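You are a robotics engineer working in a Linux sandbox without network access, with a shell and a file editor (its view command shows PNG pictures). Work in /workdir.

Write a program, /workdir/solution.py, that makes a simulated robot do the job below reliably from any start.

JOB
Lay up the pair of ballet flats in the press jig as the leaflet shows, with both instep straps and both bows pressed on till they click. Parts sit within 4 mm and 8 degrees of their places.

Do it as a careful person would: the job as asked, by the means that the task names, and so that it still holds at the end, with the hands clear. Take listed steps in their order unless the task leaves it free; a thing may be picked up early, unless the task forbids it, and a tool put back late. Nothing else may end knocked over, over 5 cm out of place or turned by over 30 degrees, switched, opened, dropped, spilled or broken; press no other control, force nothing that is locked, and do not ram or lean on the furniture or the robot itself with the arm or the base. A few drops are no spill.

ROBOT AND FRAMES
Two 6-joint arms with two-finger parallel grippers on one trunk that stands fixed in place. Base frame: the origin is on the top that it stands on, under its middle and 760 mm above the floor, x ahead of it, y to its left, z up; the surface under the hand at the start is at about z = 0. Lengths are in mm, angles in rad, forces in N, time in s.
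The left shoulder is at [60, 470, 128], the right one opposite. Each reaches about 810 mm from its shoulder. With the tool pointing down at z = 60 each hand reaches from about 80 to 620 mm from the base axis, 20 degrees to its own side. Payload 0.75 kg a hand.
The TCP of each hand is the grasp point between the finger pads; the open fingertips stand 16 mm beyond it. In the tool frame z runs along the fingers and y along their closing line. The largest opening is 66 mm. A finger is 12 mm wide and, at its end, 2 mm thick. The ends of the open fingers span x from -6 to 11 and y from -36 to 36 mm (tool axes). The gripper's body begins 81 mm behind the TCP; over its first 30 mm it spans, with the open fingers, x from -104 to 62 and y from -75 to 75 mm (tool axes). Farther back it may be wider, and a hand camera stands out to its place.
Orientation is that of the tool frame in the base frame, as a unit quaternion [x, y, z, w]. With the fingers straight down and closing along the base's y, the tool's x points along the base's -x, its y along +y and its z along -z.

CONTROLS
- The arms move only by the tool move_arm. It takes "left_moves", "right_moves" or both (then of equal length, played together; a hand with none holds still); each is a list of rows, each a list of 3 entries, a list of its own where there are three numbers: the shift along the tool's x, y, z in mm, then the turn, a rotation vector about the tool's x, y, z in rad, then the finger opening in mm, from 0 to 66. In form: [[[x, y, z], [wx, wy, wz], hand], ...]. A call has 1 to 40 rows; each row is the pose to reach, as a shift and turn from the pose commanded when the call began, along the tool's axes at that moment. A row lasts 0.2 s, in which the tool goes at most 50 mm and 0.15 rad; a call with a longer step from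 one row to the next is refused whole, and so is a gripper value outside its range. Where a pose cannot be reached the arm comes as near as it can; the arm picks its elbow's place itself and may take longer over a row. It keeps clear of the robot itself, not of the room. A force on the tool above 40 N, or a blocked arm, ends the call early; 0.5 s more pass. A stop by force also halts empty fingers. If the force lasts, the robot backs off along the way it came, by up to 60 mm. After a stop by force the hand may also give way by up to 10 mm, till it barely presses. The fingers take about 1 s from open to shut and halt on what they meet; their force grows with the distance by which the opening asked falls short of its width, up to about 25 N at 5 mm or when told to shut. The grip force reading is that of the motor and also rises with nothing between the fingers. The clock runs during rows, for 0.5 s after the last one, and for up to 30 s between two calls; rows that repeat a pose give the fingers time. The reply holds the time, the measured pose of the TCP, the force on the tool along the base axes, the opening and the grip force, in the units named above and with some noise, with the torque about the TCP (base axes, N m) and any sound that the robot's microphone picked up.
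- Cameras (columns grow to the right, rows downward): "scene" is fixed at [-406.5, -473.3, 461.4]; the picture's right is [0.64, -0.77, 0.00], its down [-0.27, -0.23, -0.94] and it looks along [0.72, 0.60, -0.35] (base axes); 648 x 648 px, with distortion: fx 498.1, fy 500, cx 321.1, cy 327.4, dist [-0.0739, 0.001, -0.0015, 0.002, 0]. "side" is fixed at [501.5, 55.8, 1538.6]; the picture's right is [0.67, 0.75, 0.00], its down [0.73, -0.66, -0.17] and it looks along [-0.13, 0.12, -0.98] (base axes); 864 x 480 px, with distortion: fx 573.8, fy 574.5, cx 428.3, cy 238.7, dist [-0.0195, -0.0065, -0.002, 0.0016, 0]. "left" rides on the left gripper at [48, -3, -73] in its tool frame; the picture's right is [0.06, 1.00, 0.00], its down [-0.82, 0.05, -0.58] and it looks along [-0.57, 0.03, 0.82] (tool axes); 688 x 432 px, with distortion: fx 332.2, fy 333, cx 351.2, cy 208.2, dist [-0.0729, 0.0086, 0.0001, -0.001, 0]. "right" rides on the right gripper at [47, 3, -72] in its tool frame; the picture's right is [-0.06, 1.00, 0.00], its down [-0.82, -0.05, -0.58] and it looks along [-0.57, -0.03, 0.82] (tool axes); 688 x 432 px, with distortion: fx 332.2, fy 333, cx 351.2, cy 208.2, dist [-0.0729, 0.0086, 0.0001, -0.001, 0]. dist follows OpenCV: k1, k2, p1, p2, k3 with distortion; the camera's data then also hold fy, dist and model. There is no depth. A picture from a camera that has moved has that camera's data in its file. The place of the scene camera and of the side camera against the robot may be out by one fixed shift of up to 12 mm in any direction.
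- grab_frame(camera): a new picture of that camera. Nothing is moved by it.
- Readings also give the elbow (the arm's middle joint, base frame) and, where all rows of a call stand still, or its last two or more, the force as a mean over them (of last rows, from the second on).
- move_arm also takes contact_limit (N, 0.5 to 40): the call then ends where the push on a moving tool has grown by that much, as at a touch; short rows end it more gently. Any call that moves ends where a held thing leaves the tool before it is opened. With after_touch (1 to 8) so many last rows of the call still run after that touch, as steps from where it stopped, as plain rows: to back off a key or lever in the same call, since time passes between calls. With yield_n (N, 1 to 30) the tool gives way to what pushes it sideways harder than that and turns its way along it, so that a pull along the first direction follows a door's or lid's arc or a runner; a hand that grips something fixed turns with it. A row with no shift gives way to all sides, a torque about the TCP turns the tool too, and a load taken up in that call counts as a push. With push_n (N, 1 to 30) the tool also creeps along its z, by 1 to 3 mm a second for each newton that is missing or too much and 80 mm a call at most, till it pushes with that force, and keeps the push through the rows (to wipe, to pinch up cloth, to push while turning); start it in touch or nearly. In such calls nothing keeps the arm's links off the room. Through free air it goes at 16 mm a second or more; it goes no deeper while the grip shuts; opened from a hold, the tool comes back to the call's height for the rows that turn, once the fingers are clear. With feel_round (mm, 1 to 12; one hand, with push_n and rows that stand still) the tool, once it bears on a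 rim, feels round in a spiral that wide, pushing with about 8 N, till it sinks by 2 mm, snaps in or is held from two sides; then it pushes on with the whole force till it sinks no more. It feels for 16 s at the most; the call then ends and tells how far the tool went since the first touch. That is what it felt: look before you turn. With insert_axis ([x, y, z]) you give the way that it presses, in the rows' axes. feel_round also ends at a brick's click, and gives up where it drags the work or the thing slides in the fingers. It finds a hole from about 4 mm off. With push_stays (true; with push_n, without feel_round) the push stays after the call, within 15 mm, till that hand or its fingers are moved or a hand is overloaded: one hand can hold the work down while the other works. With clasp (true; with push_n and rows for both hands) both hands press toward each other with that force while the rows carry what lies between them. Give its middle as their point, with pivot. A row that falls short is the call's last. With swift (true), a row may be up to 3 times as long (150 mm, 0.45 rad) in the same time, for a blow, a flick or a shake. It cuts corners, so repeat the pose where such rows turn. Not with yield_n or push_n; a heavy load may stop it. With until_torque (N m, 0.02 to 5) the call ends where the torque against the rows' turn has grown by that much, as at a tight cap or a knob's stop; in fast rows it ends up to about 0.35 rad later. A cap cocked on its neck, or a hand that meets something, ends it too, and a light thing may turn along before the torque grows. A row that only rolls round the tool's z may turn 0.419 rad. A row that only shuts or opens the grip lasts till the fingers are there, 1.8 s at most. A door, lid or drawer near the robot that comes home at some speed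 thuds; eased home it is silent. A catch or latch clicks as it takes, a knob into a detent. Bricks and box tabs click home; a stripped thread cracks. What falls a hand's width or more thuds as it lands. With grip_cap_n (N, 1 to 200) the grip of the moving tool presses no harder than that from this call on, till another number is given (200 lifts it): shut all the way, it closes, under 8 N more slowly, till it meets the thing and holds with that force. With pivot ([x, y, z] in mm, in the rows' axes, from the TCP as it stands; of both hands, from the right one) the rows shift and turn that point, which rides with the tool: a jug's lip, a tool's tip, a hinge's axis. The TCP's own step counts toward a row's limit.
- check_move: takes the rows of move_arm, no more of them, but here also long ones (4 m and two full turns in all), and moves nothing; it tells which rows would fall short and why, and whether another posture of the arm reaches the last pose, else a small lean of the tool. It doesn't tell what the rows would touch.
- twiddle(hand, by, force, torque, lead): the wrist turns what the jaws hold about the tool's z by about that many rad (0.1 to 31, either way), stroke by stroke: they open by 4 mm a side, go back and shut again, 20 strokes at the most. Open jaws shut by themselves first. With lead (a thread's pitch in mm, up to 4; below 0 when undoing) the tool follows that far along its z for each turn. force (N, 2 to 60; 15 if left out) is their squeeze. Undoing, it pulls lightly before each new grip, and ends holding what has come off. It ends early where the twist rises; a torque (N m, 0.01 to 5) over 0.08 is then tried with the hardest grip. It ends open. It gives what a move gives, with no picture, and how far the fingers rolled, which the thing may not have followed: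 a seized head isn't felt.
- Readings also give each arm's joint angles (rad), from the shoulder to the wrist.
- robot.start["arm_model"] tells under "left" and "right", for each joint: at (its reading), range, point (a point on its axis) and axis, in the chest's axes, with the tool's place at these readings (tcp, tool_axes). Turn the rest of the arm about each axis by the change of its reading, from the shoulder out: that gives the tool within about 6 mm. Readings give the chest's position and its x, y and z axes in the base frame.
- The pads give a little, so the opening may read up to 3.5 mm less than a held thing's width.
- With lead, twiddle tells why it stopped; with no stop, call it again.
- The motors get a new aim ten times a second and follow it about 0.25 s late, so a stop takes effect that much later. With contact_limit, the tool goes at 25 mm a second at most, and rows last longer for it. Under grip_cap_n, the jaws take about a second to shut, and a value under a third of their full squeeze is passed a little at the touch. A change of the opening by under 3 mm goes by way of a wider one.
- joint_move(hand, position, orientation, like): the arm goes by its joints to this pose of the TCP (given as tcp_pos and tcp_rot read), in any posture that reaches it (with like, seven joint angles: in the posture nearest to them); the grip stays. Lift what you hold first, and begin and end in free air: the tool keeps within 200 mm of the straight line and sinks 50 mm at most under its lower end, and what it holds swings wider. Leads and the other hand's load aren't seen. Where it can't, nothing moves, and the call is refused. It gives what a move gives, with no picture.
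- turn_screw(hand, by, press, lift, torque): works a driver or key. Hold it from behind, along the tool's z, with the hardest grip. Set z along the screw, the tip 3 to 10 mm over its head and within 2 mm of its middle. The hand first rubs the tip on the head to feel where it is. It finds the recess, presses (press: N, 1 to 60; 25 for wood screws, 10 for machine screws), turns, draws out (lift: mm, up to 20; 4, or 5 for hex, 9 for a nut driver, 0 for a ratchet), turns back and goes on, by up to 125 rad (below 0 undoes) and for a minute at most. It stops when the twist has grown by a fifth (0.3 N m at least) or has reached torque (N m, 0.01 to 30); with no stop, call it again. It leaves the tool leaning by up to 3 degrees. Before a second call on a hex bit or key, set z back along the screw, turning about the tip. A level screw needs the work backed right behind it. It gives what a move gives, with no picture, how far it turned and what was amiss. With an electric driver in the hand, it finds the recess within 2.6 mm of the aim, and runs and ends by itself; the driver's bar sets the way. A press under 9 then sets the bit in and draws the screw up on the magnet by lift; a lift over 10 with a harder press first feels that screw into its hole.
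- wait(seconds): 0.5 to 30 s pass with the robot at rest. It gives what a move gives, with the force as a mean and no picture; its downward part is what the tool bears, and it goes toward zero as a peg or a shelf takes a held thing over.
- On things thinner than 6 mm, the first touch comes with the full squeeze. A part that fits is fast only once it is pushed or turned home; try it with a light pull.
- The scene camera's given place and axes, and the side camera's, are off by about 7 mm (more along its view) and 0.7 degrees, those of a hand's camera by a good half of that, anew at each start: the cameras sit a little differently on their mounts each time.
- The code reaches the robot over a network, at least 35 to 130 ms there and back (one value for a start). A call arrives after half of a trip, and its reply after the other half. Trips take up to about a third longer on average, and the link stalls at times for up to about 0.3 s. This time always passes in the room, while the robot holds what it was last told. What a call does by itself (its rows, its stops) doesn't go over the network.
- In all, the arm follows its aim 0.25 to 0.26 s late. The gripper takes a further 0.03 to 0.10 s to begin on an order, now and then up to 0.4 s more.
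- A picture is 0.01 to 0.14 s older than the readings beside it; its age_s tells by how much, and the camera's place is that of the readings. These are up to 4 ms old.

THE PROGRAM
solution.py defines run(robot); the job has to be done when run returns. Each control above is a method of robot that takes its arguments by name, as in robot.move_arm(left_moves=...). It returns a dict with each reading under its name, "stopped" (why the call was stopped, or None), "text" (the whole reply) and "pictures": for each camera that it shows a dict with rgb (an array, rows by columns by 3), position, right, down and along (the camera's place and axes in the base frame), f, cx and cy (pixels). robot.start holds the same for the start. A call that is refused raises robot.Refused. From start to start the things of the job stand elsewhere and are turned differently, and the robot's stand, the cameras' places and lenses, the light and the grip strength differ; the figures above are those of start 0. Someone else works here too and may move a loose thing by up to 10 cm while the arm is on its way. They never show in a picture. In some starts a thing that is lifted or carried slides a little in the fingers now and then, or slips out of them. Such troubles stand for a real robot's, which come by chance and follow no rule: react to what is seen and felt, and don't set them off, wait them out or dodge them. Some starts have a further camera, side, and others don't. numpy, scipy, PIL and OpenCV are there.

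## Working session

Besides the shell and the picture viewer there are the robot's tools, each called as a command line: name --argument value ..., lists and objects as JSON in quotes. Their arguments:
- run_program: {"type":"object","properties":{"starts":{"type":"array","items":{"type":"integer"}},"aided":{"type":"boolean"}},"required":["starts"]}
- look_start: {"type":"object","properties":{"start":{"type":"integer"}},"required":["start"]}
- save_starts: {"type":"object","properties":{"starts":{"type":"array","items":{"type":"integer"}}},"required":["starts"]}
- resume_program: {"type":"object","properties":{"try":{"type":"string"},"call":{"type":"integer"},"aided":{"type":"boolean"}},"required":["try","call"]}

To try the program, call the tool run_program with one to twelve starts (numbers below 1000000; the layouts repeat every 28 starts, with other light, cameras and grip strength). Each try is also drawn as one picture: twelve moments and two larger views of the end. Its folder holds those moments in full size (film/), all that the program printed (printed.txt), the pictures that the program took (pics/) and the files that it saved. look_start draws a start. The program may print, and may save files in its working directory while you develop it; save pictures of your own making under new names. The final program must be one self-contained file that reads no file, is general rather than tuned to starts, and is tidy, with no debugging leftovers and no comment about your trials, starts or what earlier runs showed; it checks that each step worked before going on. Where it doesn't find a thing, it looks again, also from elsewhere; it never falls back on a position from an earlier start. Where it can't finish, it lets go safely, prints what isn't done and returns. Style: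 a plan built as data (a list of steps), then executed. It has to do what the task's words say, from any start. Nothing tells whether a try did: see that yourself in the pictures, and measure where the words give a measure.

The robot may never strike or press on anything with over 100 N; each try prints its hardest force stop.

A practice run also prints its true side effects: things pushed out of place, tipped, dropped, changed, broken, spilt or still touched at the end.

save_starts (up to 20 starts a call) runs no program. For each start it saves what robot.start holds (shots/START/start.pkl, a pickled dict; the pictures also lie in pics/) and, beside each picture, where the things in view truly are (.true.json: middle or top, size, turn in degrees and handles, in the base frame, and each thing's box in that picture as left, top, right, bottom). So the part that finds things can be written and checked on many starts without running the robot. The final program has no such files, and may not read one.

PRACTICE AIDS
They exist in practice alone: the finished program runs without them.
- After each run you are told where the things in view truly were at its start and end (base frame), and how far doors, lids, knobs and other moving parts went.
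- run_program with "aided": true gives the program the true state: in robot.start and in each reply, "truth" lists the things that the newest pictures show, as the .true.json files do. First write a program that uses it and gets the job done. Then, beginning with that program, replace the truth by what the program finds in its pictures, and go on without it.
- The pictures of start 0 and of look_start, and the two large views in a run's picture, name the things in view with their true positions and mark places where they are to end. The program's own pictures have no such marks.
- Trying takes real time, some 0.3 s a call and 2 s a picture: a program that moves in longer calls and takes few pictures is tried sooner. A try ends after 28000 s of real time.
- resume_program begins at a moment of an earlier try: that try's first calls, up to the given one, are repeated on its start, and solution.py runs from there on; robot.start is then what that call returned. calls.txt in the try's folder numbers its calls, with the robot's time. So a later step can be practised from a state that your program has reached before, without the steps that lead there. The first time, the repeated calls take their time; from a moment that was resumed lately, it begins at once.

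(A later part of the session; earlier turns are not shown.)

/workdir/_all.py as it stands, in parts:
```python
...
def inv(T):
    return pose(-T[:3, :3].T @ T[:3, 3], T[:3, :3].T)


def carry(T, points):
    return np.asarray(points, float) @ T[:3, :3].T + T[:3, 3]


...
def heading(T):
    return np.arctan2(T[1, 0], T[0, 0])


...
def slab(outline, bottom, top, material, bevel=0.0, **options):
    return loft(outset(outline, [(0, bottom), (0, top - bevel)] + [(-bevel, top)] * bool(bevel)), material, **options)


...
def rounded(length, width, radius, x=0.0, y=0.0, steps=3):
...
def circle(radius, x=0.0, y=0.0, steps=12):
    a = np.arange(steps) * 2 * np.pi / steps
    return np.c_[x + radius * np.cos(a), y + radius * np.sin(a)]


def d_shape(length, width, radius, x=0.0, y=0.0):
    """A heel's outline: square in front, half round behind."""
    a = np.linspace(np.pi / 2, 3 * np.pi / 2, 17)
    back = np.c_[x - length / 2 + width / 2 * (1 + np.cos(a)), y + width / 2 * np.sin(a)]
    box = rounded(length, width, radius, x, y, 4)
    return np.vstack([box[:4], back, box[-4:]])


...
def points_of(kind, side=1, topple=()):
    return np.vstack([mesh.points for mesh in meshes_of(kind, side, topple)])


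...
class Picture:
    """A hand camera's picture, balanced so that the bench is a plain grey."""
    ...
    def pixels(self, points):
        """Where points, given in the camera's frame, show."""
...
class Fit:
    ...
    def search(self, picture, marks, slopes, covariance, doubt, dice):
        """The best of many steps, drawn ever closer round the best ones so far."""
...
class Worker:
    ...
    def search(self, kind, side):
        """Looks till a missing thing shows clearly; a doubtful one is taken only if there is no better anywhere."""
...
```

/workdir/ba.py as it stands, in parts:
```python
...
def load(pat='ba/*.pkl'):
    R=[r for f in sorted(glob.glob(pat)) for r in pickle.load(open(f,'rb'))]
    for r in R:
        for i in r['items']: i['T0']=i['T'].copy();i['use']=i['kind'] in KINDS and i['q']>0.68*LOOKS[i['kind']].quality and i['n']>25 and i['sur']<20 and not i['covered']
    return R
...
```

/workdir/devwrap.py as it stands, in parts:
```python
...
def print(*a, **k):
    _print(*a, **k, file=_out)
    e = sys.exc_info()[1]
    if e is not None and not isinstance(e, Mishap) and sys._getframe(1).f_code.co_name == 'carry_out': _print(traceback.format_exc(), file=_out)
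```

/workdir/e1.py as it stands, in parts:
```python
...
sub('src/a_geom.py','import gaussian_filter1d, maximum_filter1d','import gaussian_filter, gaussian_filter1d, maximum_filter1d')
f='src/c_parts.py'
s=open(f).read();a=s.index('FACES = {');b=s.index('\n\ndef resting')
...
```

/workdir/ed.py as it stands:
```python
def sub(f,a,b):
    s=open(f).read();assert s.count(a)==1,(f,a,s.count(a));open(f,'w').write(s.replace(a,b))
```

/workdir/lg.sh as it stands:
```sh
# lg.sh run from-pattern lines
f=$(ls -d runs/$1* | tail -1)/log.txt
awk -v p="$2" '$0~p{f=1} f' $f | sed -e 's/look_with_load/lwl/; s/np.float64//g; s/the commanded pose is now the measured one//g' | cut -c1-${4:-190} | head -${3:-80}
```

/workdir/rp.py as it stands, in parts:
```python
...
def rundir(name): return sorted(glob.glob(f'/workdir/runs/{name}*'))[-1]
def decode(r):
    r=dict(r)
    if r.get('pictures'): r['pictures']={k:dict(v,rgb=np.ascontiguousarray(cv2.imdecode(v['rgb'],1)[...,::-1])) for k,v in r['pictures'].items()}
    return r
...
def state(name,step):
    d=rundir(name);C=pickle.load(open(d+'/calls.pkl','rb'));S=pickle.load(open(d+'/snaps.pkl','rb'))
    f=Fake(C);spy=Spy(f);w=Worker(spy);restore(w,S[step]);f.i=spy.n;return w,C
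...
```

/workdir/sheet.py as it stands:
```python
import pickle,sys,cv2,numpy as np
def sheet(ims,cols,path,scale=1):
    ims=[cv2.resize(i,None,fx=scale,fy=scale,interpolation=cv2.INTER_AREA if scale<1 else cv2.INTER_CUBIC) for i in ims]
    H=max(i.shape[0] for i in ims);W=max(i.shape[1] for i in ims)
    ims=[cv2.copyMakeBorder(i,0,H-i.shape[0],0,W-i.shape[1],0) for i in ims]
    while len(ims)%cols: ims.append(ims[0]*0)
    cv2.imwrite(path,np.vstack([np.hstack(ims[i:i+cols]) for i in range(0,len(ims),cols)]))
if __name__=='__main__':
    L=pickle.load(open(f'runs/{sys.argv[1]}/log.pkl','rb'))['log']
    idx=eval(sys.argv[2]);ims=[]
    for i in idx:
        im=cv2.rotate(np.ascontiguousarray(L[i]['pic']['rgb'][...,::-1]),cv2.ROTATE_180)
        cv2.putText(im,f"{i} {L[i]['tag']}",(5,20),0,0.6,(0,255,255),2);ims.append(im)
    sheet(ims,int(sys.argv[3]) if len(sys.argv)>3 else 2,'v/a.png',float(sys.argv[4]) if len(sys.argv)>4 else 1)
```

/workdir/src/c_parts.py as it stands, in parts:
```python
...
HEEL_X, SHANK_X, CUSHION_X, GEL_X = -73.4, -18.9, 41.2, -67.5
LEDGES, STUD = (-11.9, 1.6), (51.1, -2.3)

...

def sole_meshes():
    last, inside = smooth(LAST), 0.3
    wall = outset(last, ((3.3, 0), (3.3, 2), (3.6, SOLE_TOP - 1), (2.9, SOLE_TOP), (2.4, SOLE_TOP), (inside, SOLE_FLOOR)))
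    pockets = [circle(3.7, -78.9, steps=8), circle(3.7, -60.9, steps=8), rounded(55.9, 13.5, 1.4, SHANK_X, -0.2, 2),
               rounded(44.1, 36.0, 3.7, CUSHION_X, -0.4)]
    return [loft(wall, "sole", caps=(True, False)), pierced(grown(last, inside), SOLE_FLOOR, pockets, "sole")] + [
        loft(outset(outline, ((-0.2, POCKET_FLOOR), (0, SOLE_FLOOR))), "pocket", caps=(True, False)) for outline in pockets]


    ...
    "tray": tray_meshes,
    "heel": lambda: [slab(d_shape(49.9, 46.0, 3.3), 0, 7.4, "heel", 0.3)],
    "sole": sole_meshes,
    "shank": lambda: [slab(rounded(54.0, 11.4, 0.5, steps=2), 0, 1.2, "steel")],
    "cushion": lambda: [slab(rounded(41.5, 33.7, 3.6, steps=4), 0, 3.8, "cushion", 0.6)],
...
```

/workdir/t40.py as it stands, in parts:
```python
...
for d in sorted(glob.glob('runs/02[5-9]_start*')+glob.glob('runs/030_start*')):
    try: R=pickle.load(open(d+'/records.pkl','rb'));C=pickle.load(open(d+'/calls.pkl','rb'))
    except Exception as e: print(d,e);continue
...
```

View /workdir/v/a.png

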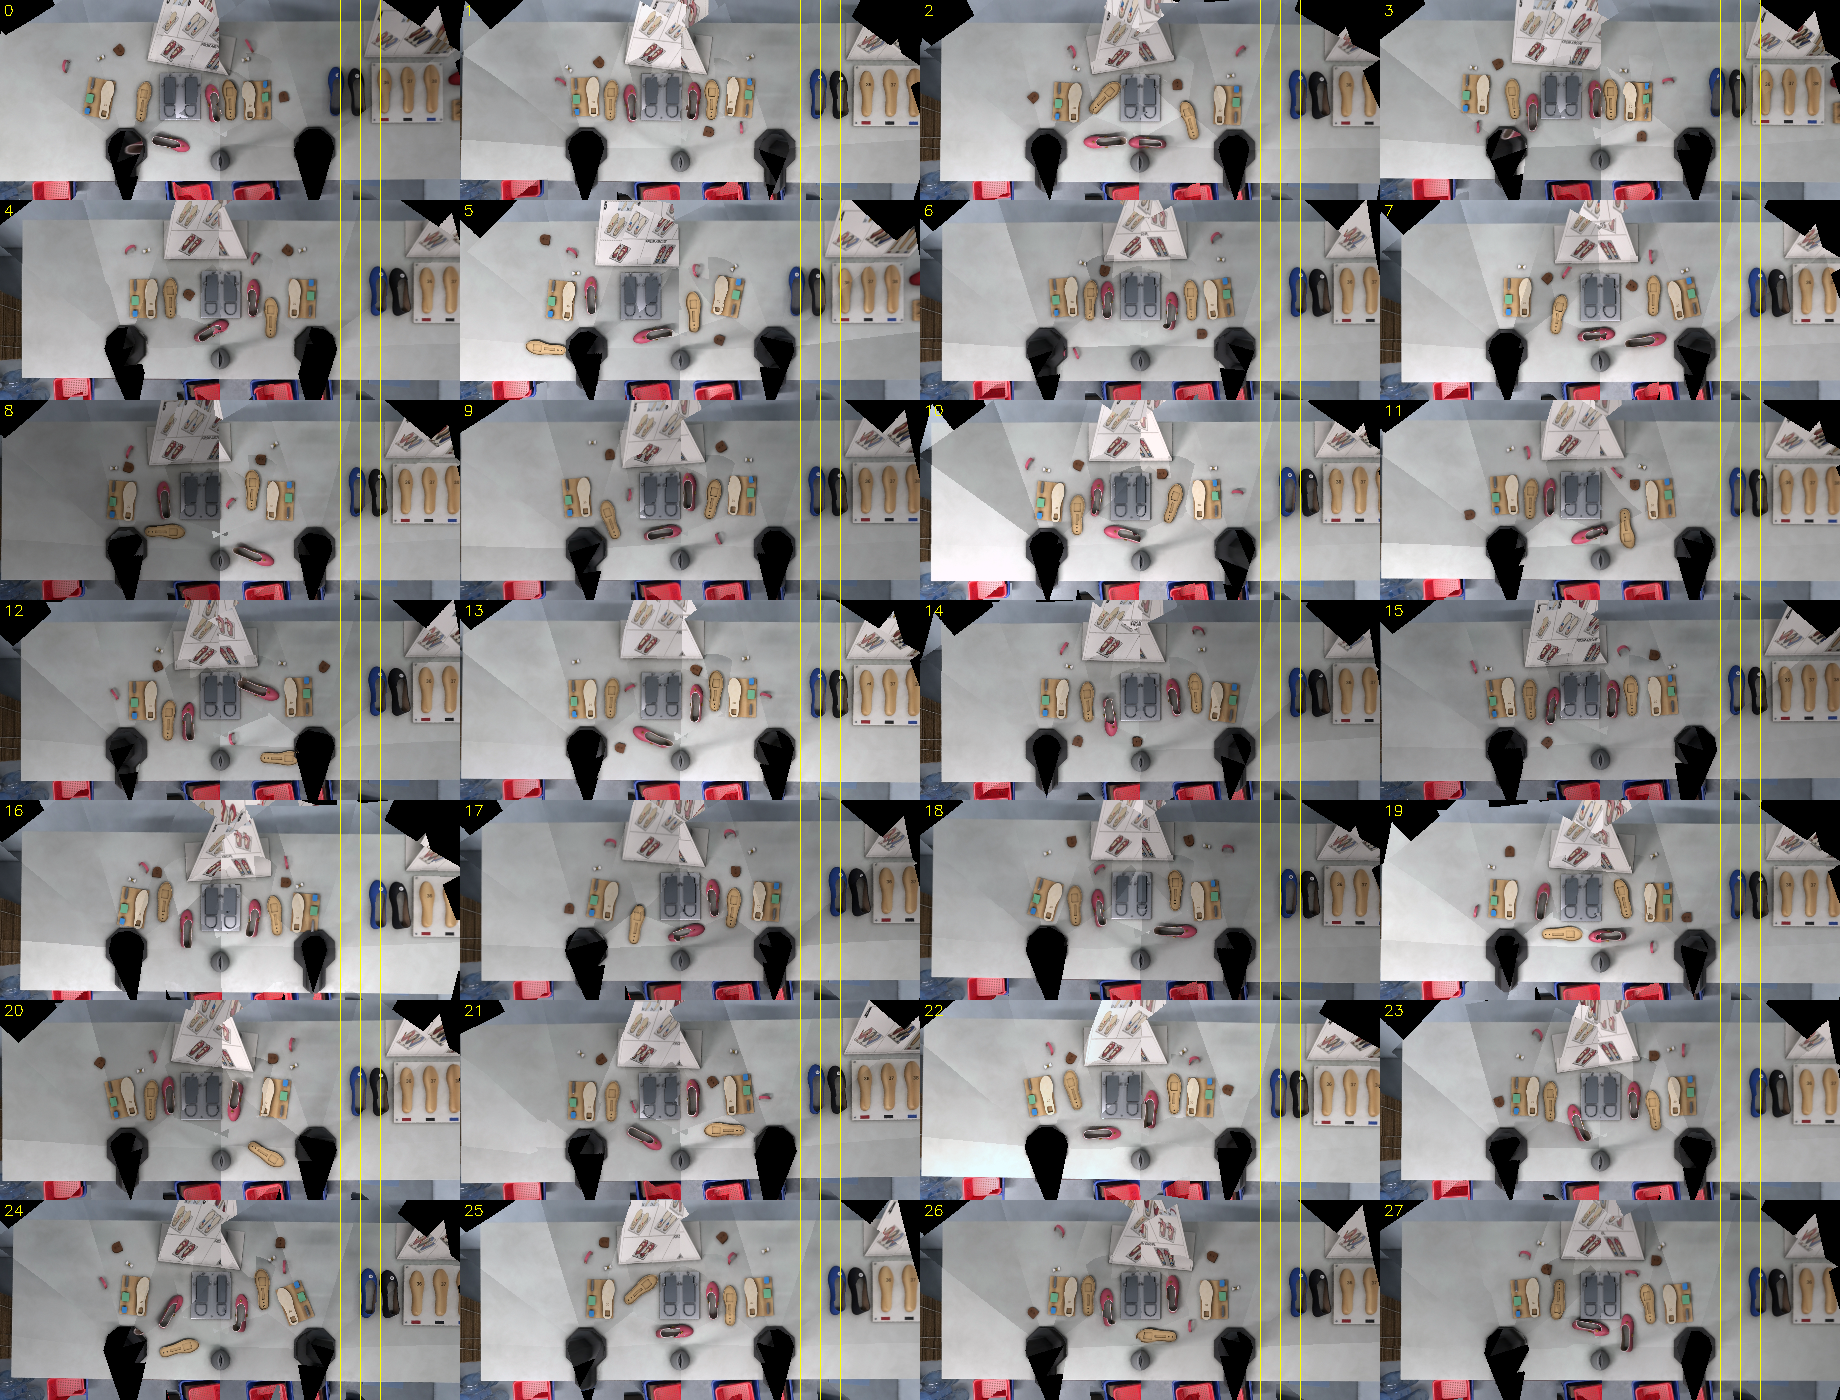

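```bash
cd /workdir; cat > t48.py <<'E'
from rp import *
ims,stock=pickle.load(open('maps.pkl','rb'))
R=collections.defaultdict(list)
for k,T in stock.items():
    J=[p for kind,p,s in T if kind=='jig'][0]
    for kind,p,s in T: R[kind].append((inv(J)@p)[:2,3])
    im=ims[k].astype(int);blue=(im[...,0]>im[...,2]+35)&(im[...,0]>im[...,1]+25);blue[:,:320]=0;blue[130:]=0;blue[:40]=0
    cols=np.flatnonzero(blue.sum(0)>8)
    print(k,J[:2,3].round(),round(np.degrees(heading(J)),1),'blue edge',1100-5*cols.min()-J[1,3].round() if len(cols) else None,end=' | ')
print()
for kind,v in R.items(): v=np.array(v);print(kind,len(v),v.min(0).round(),v.max(0).round())
E
python3 t48.py; grep -nE "pic.*(make_out|look_closely)" runs/034_start86/log.txt | awk -F: '$1>0' | grep -B3 -A3 "shank:" | sed -n 1,3p >/dev/null; ./lg.sh 034_start86 "STEP shank 1" 75 170 | grep -E "pic|SEARCH|^lay"; ./lg.sh 034_start84 "STEP shank 1" 85 170 | grep -E "pic|SEARCH|^lay"
```

```text
0 [319. 203.] 0.2 blue edge -748.0 | 1 [317.  97.] -0.5 blue edge -747.0 | 2 [312.   1.] -0.3 blue edge -751.0 | 3 [324. 198.] -0.5 blue edge -748.0 | 4 [328.  -1.] -0.3 blue edge -749.0 | 5 [321. 201.] 0.2 blue edge -746.0 | 6 [319.  -0.] 0.0 blue edge -750.0 | 7 [315.   1.] 0.3 blue edge -746.0 | 8 [321. 100.] 0.1 blue edge -750.0 | 9 [322. 103.] 0.2 blue edge -748.0 | 10 [319.  50.] 0.2 blue edge -745.0 | 11 [325.  98.] -0.3 blue edge -748.0 | 12 [322.   2.] 0.1 blue edge -747.0 | 13 [322.  97.] -0.5 blue edge -747.0 | 14 [316.   0.] 0.3 blue edge -745.0 | 15 [324. 102.] 0.5 blue edge -747.0 | 16 [264.  -1.] -0.5 blue edge -749.0 | 17 [320.   1.] 0.1 blue edge -746.0 | 18 [323.  44.] -0.7 blue edge -749.0 | 19 [313.  98.] -0.3 blue edge -748.0 | 20 [320.  97.] 0.2 blue edge -747.0 | 21 [320. 106.] 0.9 blue edge -746.0 | 22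 [326.  95.] -0.8 blue edge -750.0 | 23 [318.  -2.] -0.1 blue edge -748.0 | 24 [324.  46.] -0.6 blue edge -751.0 | 25 [323.   4.] 0.4 blue edge -749.0 | 26 [322.  -1.] -0.2 blue edge -749.0 | 27 [322.   1.] -0.2 blue edge -751.0 | 
insole 56 [ -52. -400.] [ -1. 402.]
upper 56 [-302. -279.] [ 22. 248.]
sole 56 [-311. -326.] [ 31. 473.]
jig 28 [0. 0.] [0. 0.]
tray 56 [ -37. -437.] [  3. 438.]
leaflet 28 [131. -55.] [181.  96.]
heel 56 [-261. -529.] [287. 554.]
strap 56 [-284. -537.] [316. 563.]
bow 53 [  38. -476.] [265. 461.]
cushion 56 [ -36. -482.] [ 18. 482.]
gel 56 [ -98. -494.] [ 80. 492.]
shank 56 [ -96. -481.] [ 64. 471.]
   pic96 c453 make_out<reach_for tray:0.95/127/2/2 insole:0.97/122/5/5 cushion:0.81/107/1/1 bow:0.60/56/0/0 gel:0.83/24/0/0 shank:0.88/99/4/4
   pic97 c457 make_out<reach_for tray:0.88/75/0/0 insole:0.89/67/1/1 cushion:0.96/63/0/0 shank:0.85/149/5/5
   pic98 c469 lwl<bring_near shank*:0.73/114/0/0
   pic99 c473 lwl<line_up shank*:0.81/111/3/3
   pic100 c479 lwl<put shank*:0.89/111/1/1
   pic101 c486 search<search tray:0.95/79/1/1 insole:0.96/25/2/2 cushion:0.98/43/2/2 strap:0.84/53/0/0 bow:0.75/28/1/1
   pic102 c489 look_closely<looks_round 
   pic103 c492 look_closely<looks_round cushion:0.75/21/0/0
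   pic104 c495 look_closely<looks_round 
   SEARCH shank 4 views cpu 2: shank+1 top() [272.6 599.4   4.3] yaw -1 lean 13 q0.79 TRUE [278.0, 600.0, 2.0] 180.0 tilt 180
lay left shank: the shank lies upside down
   pic105 c498 make_out<reach_for shank:0.77/108/12/40
   pic106 c503 make_out<reach_for shank:0.76/101/10/10
   pic107 c507 make_out<reach_for shank:0.78/159/10/25
lay left shank: the fingers shut to 0 mm on the shank
   pic108 c520 make_out<reach_for shank:0.84/105/5/5
   pic109 c524 make_out<reach_for shank:0.71/151/1/16
lay left shank: the fingers shut to 0 mm on the shank
   pic110 c537 search<search tray:0.92/77/0/0 insole:0.93/33/1/1 bow:0.69/60/0/0 strap:0.86/72/0/0 cushion:0.97/36/2/2
   pic111 c540 search<search strap:0.91/39/0/0
   pic112 c543 search<search 
   pic113 c546 search<search cushion:0.78/31/0/0
   pic114 c549 look_closely<looks_round 
   pic115 c552 look_closely<looks_round 
   pic116 c555 look_closely<looks_round 
   pic117 c558 search<search insole:0.91/105/5/5 tray:0.97/34/1/1 cushion:0.98/91/2/2 gel:0.80/28/1/1
   pic118 c562 search<search jig:0.62/48/1/1 upper:0.84/193/2/2 upper:0.74/112/1/1 sole:0.89/22/1/1
   pic94 c486 make_out<reach_for tray:0.95/136/2/2 insole:0.98/134/6/6 cushion:0.85/104/3/3 gel:0.84/28/0/0 shank:0.87/97/1/1
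   pic95 c490 make_out<reach_for tray:0.90/74/1/1 insole:0.98/67/8/8 cushion:0.96/60/2/2 shank:0.85/145/5/5
   pic96 c498 lwl<bring_near tray:0.94/185/1/1 insole:0.90/247/0/0 cushion:0.91/25/0/0 gel:0.96/35/0/0 bow:0.89/61/0/0 shank*:0.90/110/1/1
   pic97 c502 lwl<line_up tray:0.93/159/1/1 insole:0.82/228/2/2 cushion:0.51/21/0/0 gel:0.97/33/2/2 bow:0.83/60/1/1 shank*:0.88/108/0/0
   pic98 c508 lwl<put tray:0.95/195/1/1 insole:0.86/210/1/1 cushion:0.00/0/0/0 gel:0.00/0/0/0 bow:0.85/59/0/0 shank*:0.94/109/0/0
   pic99 c515 search<search jig:0.80/111/1/1 tray:0.88/166/0/0 insole:0.97/220/2/2 sole:0.94/85/0/0 sole:0.97/73/0/0
   pic100 c518 look_closely<looks_round insole:0.84/101/0/0 tray:0.95/105/0/0 bow:0.85/51/0/0
   pic101 c521 look_closely<looks_round sole:0.92/82/0/0 sole:0.84/44/0/0
   pic102 c524 look_closely<looks_round tray:0.89/182/1/1 insole:0.95/260/0/0 cushion:0.94/54/0/0 gel:0.98/39/1/1
   SEARCH shank 4 views cpu 4: shank+1 top() [285.3 418.5   2.4] yaw 77 lean 3 q0.81 TRUE [287.0, 417.0, 2.0] 76.0 tilt 180
lay left shank: the shank lies upside down
   pic103 c527 make_out<reach_for jig:0.77/114/1/1 sole:0.87/109/0/0 sole:0.75/38/0/0 shank:0.64/101/11/43
   pic104 c532 make_out<reach_for shank:0.86/105/11/15
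   pic105 c536 make_out<reach_for shank:0.79/147/2/2
lay left shank: the fingers shut to 0 mm on the shank
   pic106 c549 make_out<reach_for insole:0.85/137/1/1 tray:0.85/107/0/0 shank:0.79/105/8/8
   pic107 c553 make_out<reach_for shank:0.64/152/9/9
lay left shank: a move was stopped (stopped (left hand): the force on the tool passed its limit at 41 N (the readings are from after the stop); )
   pic108 c561 search<search jig:0.74/124/3/3 tray:0.90/104/1/1 insole:0.96/177/3/3 sole:0.91/65/0/0 sole:0.88/72/0/0
   pic109 c564 search<search tray:0.95/94/0/0 insole:0.97/61/3/3 sole:0.96/109/1/1 sole:0.87/38/0/0 cushion:0.89/15/0/0
   pic110 c567 look_closely<looks_round 
   pic111 c572 look_closely<looks_round 
   pic112 c577 look_closely<looks_round tray:0.71/68/0/0 insole:0.92/36/0/0 bow:0.81/49/1/1 cushion:0.00/0/0/0
   pic113 c582 look_closely<looks_round 
   pic114 c587 look_closely<looks_round sole:0.96/34/1/1
   pic115 c592 look_closely<looks_round tray:0.51/54/1/1 bow:0.77/43/1/1 strap:0.89/63/0/0
   pic116 c595 look_closely<looks_round sole:0.90/120/2/2
   pic117 c598 look_closely<looks_round sole:0.94/133/1/1 sole:0.92/93/0/0 jig:0.81/149/1/1 upper:0.70/78/1/1
   pic118 c601 look_closely<looks_round sole:0.96/170/1/1 insole:0.98/121/0/0 tray:0.96/108/0/0 cushion:0.95/28/0/0 bow:0.84/36/0/0
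   pic119 c604 search<search insole:0.96/253/2/2 tray:0.83/186/1/1 sole:0.91/49/1/1 gel:0.97/62/0/0 bow:0.83/46/0/0
   pic120 c607 look_closely<looks_round insole:0.99/48/0/0 tray:0.96/57/0/0
   pic121 c610 look_closely<looks_round insole:0.92/124/7/7 tray:0.97/123/1/1 bow:0.88/73/0/0 strap:0.93/98/1/1 gel:0.97/25/1/1
   pic122 c613 look_closely<looks_round insole:0.98/100/1/1 tray:0.97/56/0/0 sole:0.72/80/1/1 jig:0.79/55/2/2 bow:0.80/150/0/0
   pic123 c616 search<search tray:0.86/89/1/1 insole:0.89/187/8/8 sole:0.89/43/2/2 upper:0.88/93/0/0 cushion:0.91/53/0/0
   pic124 c619 look_closely<looks_round sole:0.96/80/1/1
   pic125 c622 look_closely<looks_round sole:0.96/117/2/2 jig:0.85/145/5/5 sole:0.89/26/1/1
   pic126 c625 look_closely<looks_round sole:0.98/109/1/1 tray:0.90/79/7/7 insole:0.95/73/1/1 bow:0.83/46/2/2 cushion:0.96/12/0/0
```

```bash
cd /workdir; cat > t49.py <<'E'
# crops round the fitted shank: python3 t49.py kind "[(run,[pics])]"
from rp import *
kind=sys.argv[1];ims=[]
for run,pics in eval(sys.argv[2]):
    d=rundir(run);C=pickle.load(open(d+'/calls.pkl','rb'));R={r['n']:r for r in pickle.load(open(d+'/records.pkl','rb'))}
    for n in pics:
        r=R[n];e=C['log'][r['call']-1]
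        P=Picture(decode(e[2])['pictures'][e[1]['camera']],r['cast'])
        it=max((i for i in r['items'] if i['kind']==kind),key=lambda i:i['n'])
        pts=P.pixels(carry(it['T'],points_of(kind,it['side'],it['topple'])));c=pts.mean(0);h=max(np.ptp(pts,axis=0))*.65
        k=220/h;M=np.array([[-k,0,220+k*c[0]],[0,-k,220+k*c[1]]])
        im=cv2.warpAffine(np.clip(P.rgb[...,::-1],0,255).astype(np.uint8),M,(440,440),flags=cv2.INTER_CUBIC)
        for u in pts@M[:,:2].T+M[:,2]: cv2.circle(im,(int(u[0]),int(u[1])),1,(0,255,0),-1)
        cv2.putText(im,f'{run} {n}',(3,15),0,.5,(0,255,255),1);ims.append(im)
while len(ims)%4: ims.append(0*ims[0])
cv2.imwrite('v/a.png',np.vstack([np.hstack(ims[i:i+4]) for i in range(0,len(ims),4)]))
E
python3 t49.py shank "[('034_start86',[96,97,98,100,105,106,107,109]),('034_start84',[103,104,105,107])]"
```

```text
(no output)
```

View /workdir/v/a.png

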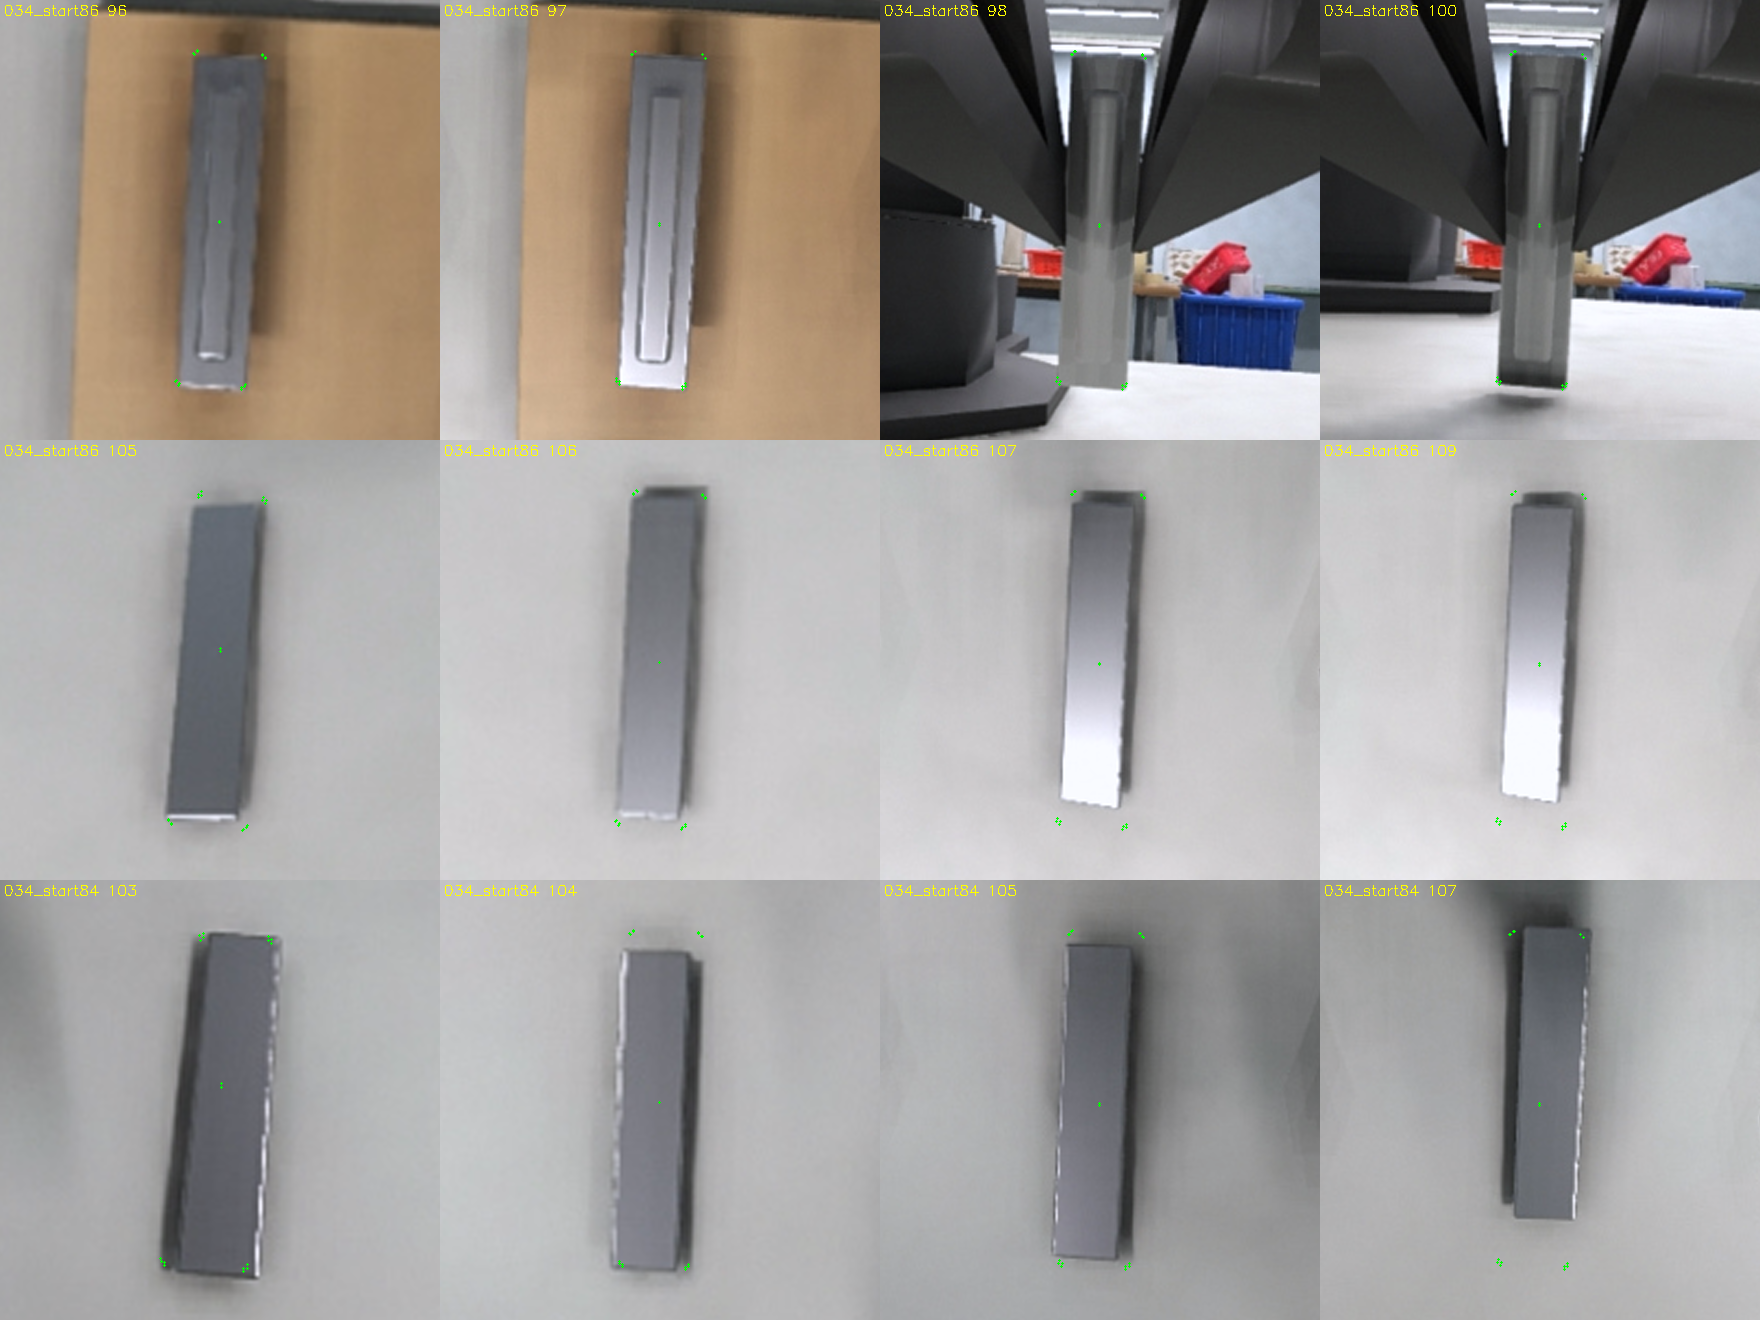

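```bash
cd /workdir; mkdir -p old/src12; cp src/* old/src12/; cat > e2.py <<'E'
from ed import sub
# relief in the meshes
sub('src/c_parts.py','''def sole_meshes():''','''def heel_meshes():
    return [slab(d_shape(49.9, 46.0, 3.3), 0, 7.4, "heel", 0.3)] + [
        slab(circle(3, x - HEEL_X, steps=6), 7.4, 13.4, "heel", marks=False) for x in HEEL_PINS]


def shank_meshes():
    return [slab(rounded(54.0, 11.4, 0.5, steps=2), 0, 1.2, "steel"),
            slab(rounded(44, 4, 0.5, steps=2), 1.2, 3.0, "steel", marks=False)]


def sole_meshes():''')
sub('src/c_parts.py','''"heel": lambda: [slab(d_shape(49.9, 46.0, 3.3), 0, 7.4, "heel", 0.3)],''','''"heel": heel_meshes,''')
sub('src/c_parts.py','''"shank": lambda: [slab(rounded(54.0, 11.4, 0.5, steps=2), 0, 1.2, "steel")],''','''"shank": shank_meshes,''')
sub('src/c_parts.py','''LEDGES, STUD = (-11.9, 1.6), (51.1, -2.3)''','''HEEL_PINS, LEDGES, STUD = (-78.9, -60.9), (-11.9, 1.6), (51.1, -2.3)''')
sub('src/c_parts.py','''    pockets = [circle(3.7, -78.9, steps=8), circle(3.7, -60.9, steps=8), rounded(55.9, 13.5, 1.4, SHANK_X, -0.2, 2),
               rounded(44.1, 36.0, 3.7, CUSHION_X, -0.4)]''','''    pockets = [circle(3.7, x, steps=8) for x in HEEL_PINS]
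    pockets += [rounded(55.9, 13.5, 1.4, SHANK_X, -0.2, 2), rounded(44.1, 36.0, 3.7, CUSHION_X, -0.4)]''')
E
python3 e2.py; sed -i 's/for u in pts@M\[:,:2\].T+M\[:,2\]: cv2.circle(im,(int(u\[0\]),int(u\[1\])),1/for u in pts@M[:,:2].T+M[:,2]: cv2.circle(im,(int(u[0]),int(u[1])),2/' t49.py; ./lg.sh 034_start87 "STEP heel 1" 300 150 | grep -E "pic.*heel|SEARCH|^lay" | head -40; grep -h "TRUE shank\|TRUE heel" runs/030_start11[0-9]/log.txt | head -5
```

```text
   pic21 c73 make_out<reach_for insole:0.95/36/0/0 sole:0.77/31/0/0 heel:0.91/135/0/0
lay left heel: the heel is not where it was
   pic22 c77 make_out<reach_for sole:0.69/38/0/0 heel:0.01/191/0/0
   SEARCH heel 4 views cpu 11: heel+1 top() [547.9 484.1   3.7] yaw 118 lean 0 q0.85 TRUE [544.0, 487.0, 7.0] 118.0 tilt 0
   pic27 c98 make_out<reach_for heel:0.92/134/0/0
   pic28 c102 make_out<reach_for heel:0.93/203/0/0
   pic29 c115 lwl<bring_near jig:0.83/192/5/5 upper:0.81/271/4/4 sole:0.80/61/3/3 heel*:1.00/184/4/4
   pic30 c119 lwl<line_up jig:0.82/256/5/5 upper:0.82/326/1/1 heel*:0.96/184/1/1
   pic31 c128 lwl<put jig:0.79/238/5/5 upper:0.77/269/1/1 heel*:0.94/187/1/1
   pic32 c135 look_closely<looks_round jig:0.86/332/3/3 upper:0.82/278/2/2 sole:0.92/59/2/2 heel:0.81/125/4/4
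   pic33 c138 look_closely<looks_round jig:0.80/365/2/2 upper:0.85/216/2/2 sole:0.90/36/0/0 heel:0.91/135/4/18
   pic34 c141 look_closely<looks_round jig:0.82/257/1/1 upper:0.81/247/1/1 sole:0.91/94/1/1 insole:0.96/45/8/8 heel:0.82/130/10/10
   pic35 c144 look_closely<looks_round jig:0.83/281/1/1 upper:0.65/230/1/1 heel:0.70/126/3/3
   pic36 c147 look_closely<looks_round jig:0.82/289/3/3 upper:0.82/158/1/1 upper:0.85/132/1/1 sole:0.78/40/0/0 heel:0.77/118/5/5
lay left heel: the heel does not sit in its place
   pic37 c152 look_closely<looks_round jig:0.81/353/1/1 upper:0.85/215/1/1 sole:0.88/37/0/0 heel:0.89/104/2/2
   pic38 c155 look_closely<looks_round jig:0.82/332/1/1 upper:0.81/289/1/1 sole:0.95/65/1/1 heel:0.85/102/4/29
   pic39 c159 make_out<reach_for sole:0.79/49/0/0 insole:0.82/92/0/0 shank:0.95/38/1/1 heel:0.91/138/0/0
   pic40 c163 make_out<reach_for heel:0.88/203/2/2
   pic41 c173 lwl<bring_near shank:0.66/41/2/2 heel*:0.90/180/7/7
   pic42 c177 lwl<line_up shank:0.75/34/1/1 heel*:0.91/179/1/1
   pic43 c189 lwl<put shank:0.85/33/4/4 heel*:0.93/177/0/0
   SEARCH heel 4 views cpu 9: heel+1 top() [ 287.8 -401.1    9.1] yaw -3 lean 16 q0.93 TRUE [291.0, -398.0, 7.0] 178.0 tilt 165
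lay right heel: the heel lies upside down
   pic48 c208 make_out<reach_for tray:0.92/149/0/0 insole:0.89/202/6/6 sole:0.78/111/1/1 upper:0.71/45/1/1 cushion:0.93/61/0/0 heel:0.80/148/0/0
   pic49 c213 make_out<reach_for tray:0.95/57/1/1 strap:0.84/153/1/1 shank:0.84/53/5/5 insole:0.88/83/2/2 heel:0.91/134/0/0
   pic50 c217 make_out<reach_for shank:0.89/58/2/2 strap:0.94/35/1/1 cushion:0.97/28/0/0 heel:0.93/197/4/4
   pic51 c225 lwl<bring_near shank:0.65/48/2/2 heel*:0.84/180/7/7
   pic52 c229 lwl<line_up shank:0.73/39/2/2 heel*:0.89/179/1/1
   pic53 c232 lwl<put shank:0.84/46/13/13 heel*:0.90/179/1/1
   pic54 c238 lwl<line_up shank:0.70/42/1/1 heel*:0.89/179/0/0
   pic55 c241 lwl<put shank:0.88/46/9/9 heel*:0.89/180/0/0
   SEARCH heel 4 views cpu 9: heel+1 top() [ 290.3 -400.2    3.9] yaw 2 lean 0 q0.99 TRUE [294.0, -396.0, 7.0] 2.0 tilt 0
   pic60 c260 make_out<reach_for strap:0.92/142/1/1 heel:0.96/149/1/1
   pic61 c264 make_out<reach_for strap:0.94/120/1/1 heel:0.99/210/0/0
   pic62 c272 lwl<bring_near upper:0.81/171/1/1 sole:0.96/71/0/0 bow:0.82/36/0/0 heel*:1.00/192/1/1
   pic63 c276 lwl<line_up upper:0.77/133/1/1 sole:0.87/27/0/0 heel*:0.99/201/0/0
   pic64 c282 lwl<put upper:0.83/105/1/1 heel*:1.00/201/0/0
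   pic65 c288 lwl<line_up upper:0.75/143/2/2 heel*:0.99/201/0/0
   pic66 c294 lwl<put upper:0.82/105/1/1 heel*:1.00/201/0/0
   TRUE heel [249.0, 152.0, 17.0] yaw -90.0 tilt 0 [10.0, 24.0] est [241.  149.1  10.6] 0.0 0.5
   TRUE heel [248.0, 48.0, 17.0] yaw -90.0 tilt 0 [10.0, 24.0] est [241.2  45.6  10.5] 0.3 0.3
   TRUE shank [300.0, 151.0, 23.0] yaw -91.0 tilt 0 [21.0, 25.0] est [291.9 150.   22.2] 179.6 0.5
   TRUE shank [300.0, 48.0, 23.0] yaw -90.0 tilt 0 [21.0, 25.0] est [293.5  44.9  22.2] -2.1 2.7
   TRUE heel [248.0, 52.0, 17.0] yaw -89.0 tilt 0 [10.0, 24.0] est [241.8  50.5  10.4] -0.1 1.6
```

```bash
cd /workdir; python3 t49.py heel "[('034_start87',[28,29,32,61])]"; cp v/a.png v/b.png; python3 t49.py shank "[('030_start110',[])] if 0 else [('033_start110',[55-50,56-50])] if 0 else [('034_start89',[n for n in range(1,400)][:0]+[])]" 2>/dev/null; python3 - <<'E'
import re
for l in open('/workdir/runs/030_start119/log.txt'):
    if re.search(r'pic\d+.*shank\*?:',l) and ('pick' in l or 'lwl' in l or 'look_with' in l): print(l[:60].strip())
E
```

```text
pic22 c77 pick<pick tray:0.97/100/1/1 insole:0.96/175/3/3
pic57 c256 pick<pick insole:0.97/196/0/0 tray:0.97/130/1/
pic65 c297 pick<pick tray:0.96/54/1/1 insole:0.94/39/3/3
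pic66 c301 pick<pick tray:0.91/49/1/1 bow:0.81/86/2/2 sha
pic71 c330 pick<pick jig:0.74/77/1/1 sole:0.88/70/0/0 ins
pic72 c334 pick<pick strap:0.93/97/1/1 shank:0.79/157/6/6
pic73 c342 look_with_load<bring_near jig:0.95/74/2/2 sole
pic74 c346 look_with_load<line_up jig:0.84/58/3/3 sole:0.
pic75 c355 look_with_load<put jig:0.86/56/4/4 sole:0.96/1
pic78 c369 pick<pick tray:0.98/157/1/1 insole:0.87/181/5/
pic79 c373 pick<pick tray:0.94/132/1/1 insole:0.93/168/1/
pic80 c382 look_with_load<bring_near jig:0.87/81/1/1 sole
pic81 c386 look_with_load<line_up jig:0.96/58/1/1 sole:0.
pic82 c392 look_with_load<put jig:0.94/58/2/2 sole:0.94/9
pic88 c424 look_with_load<bring_near sole:0.93/73/0/0 sol
pic89 c428 look_with_load<line_up sole:0.88/90/1/1 shank:
pic90 c443 look_with_load<put sole:0.91/101/0/0 shank:0.0
pic95 c470 look_with_load<bring_near sole:0.93/56/0/0 sol
pic96 c474 look_with_load<line_up sole:0.91/85/1/1 cushio
pic97 c477 look_with_load<put sole:0.90/100/1/1 shank:0.0
pic103 c505 look_with_load<bring_near sole:0.00/0/0/0 jig
pic104 c509 look_with_load<line_up sole:0.00/0/0/0 jig:0.
pic105 c515 look_with_load<put sole:0.92/56/3/3 jig:0.87/
pic111 c543 look_with_load<bring_near sole:0.00/0/0/0 jig
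pic112 c547 look_with_load<line_up sole:0.00/0/0/0 jig:0.
pic113 c553 look_with_load<put sole:0.91/55/2/2 jig:0.89/
```

```bash
cd /workdir; python3 t49.py shank "[('030_start119',[72,73,79,80])]"; python3 -c "
import cv2,numpy as np
cv2.imwrite('v/a.png',np.vstack([cv2.imread('v/b.png'),cv2.imread('v/a.png')]))"
```

```text
(no output)
```

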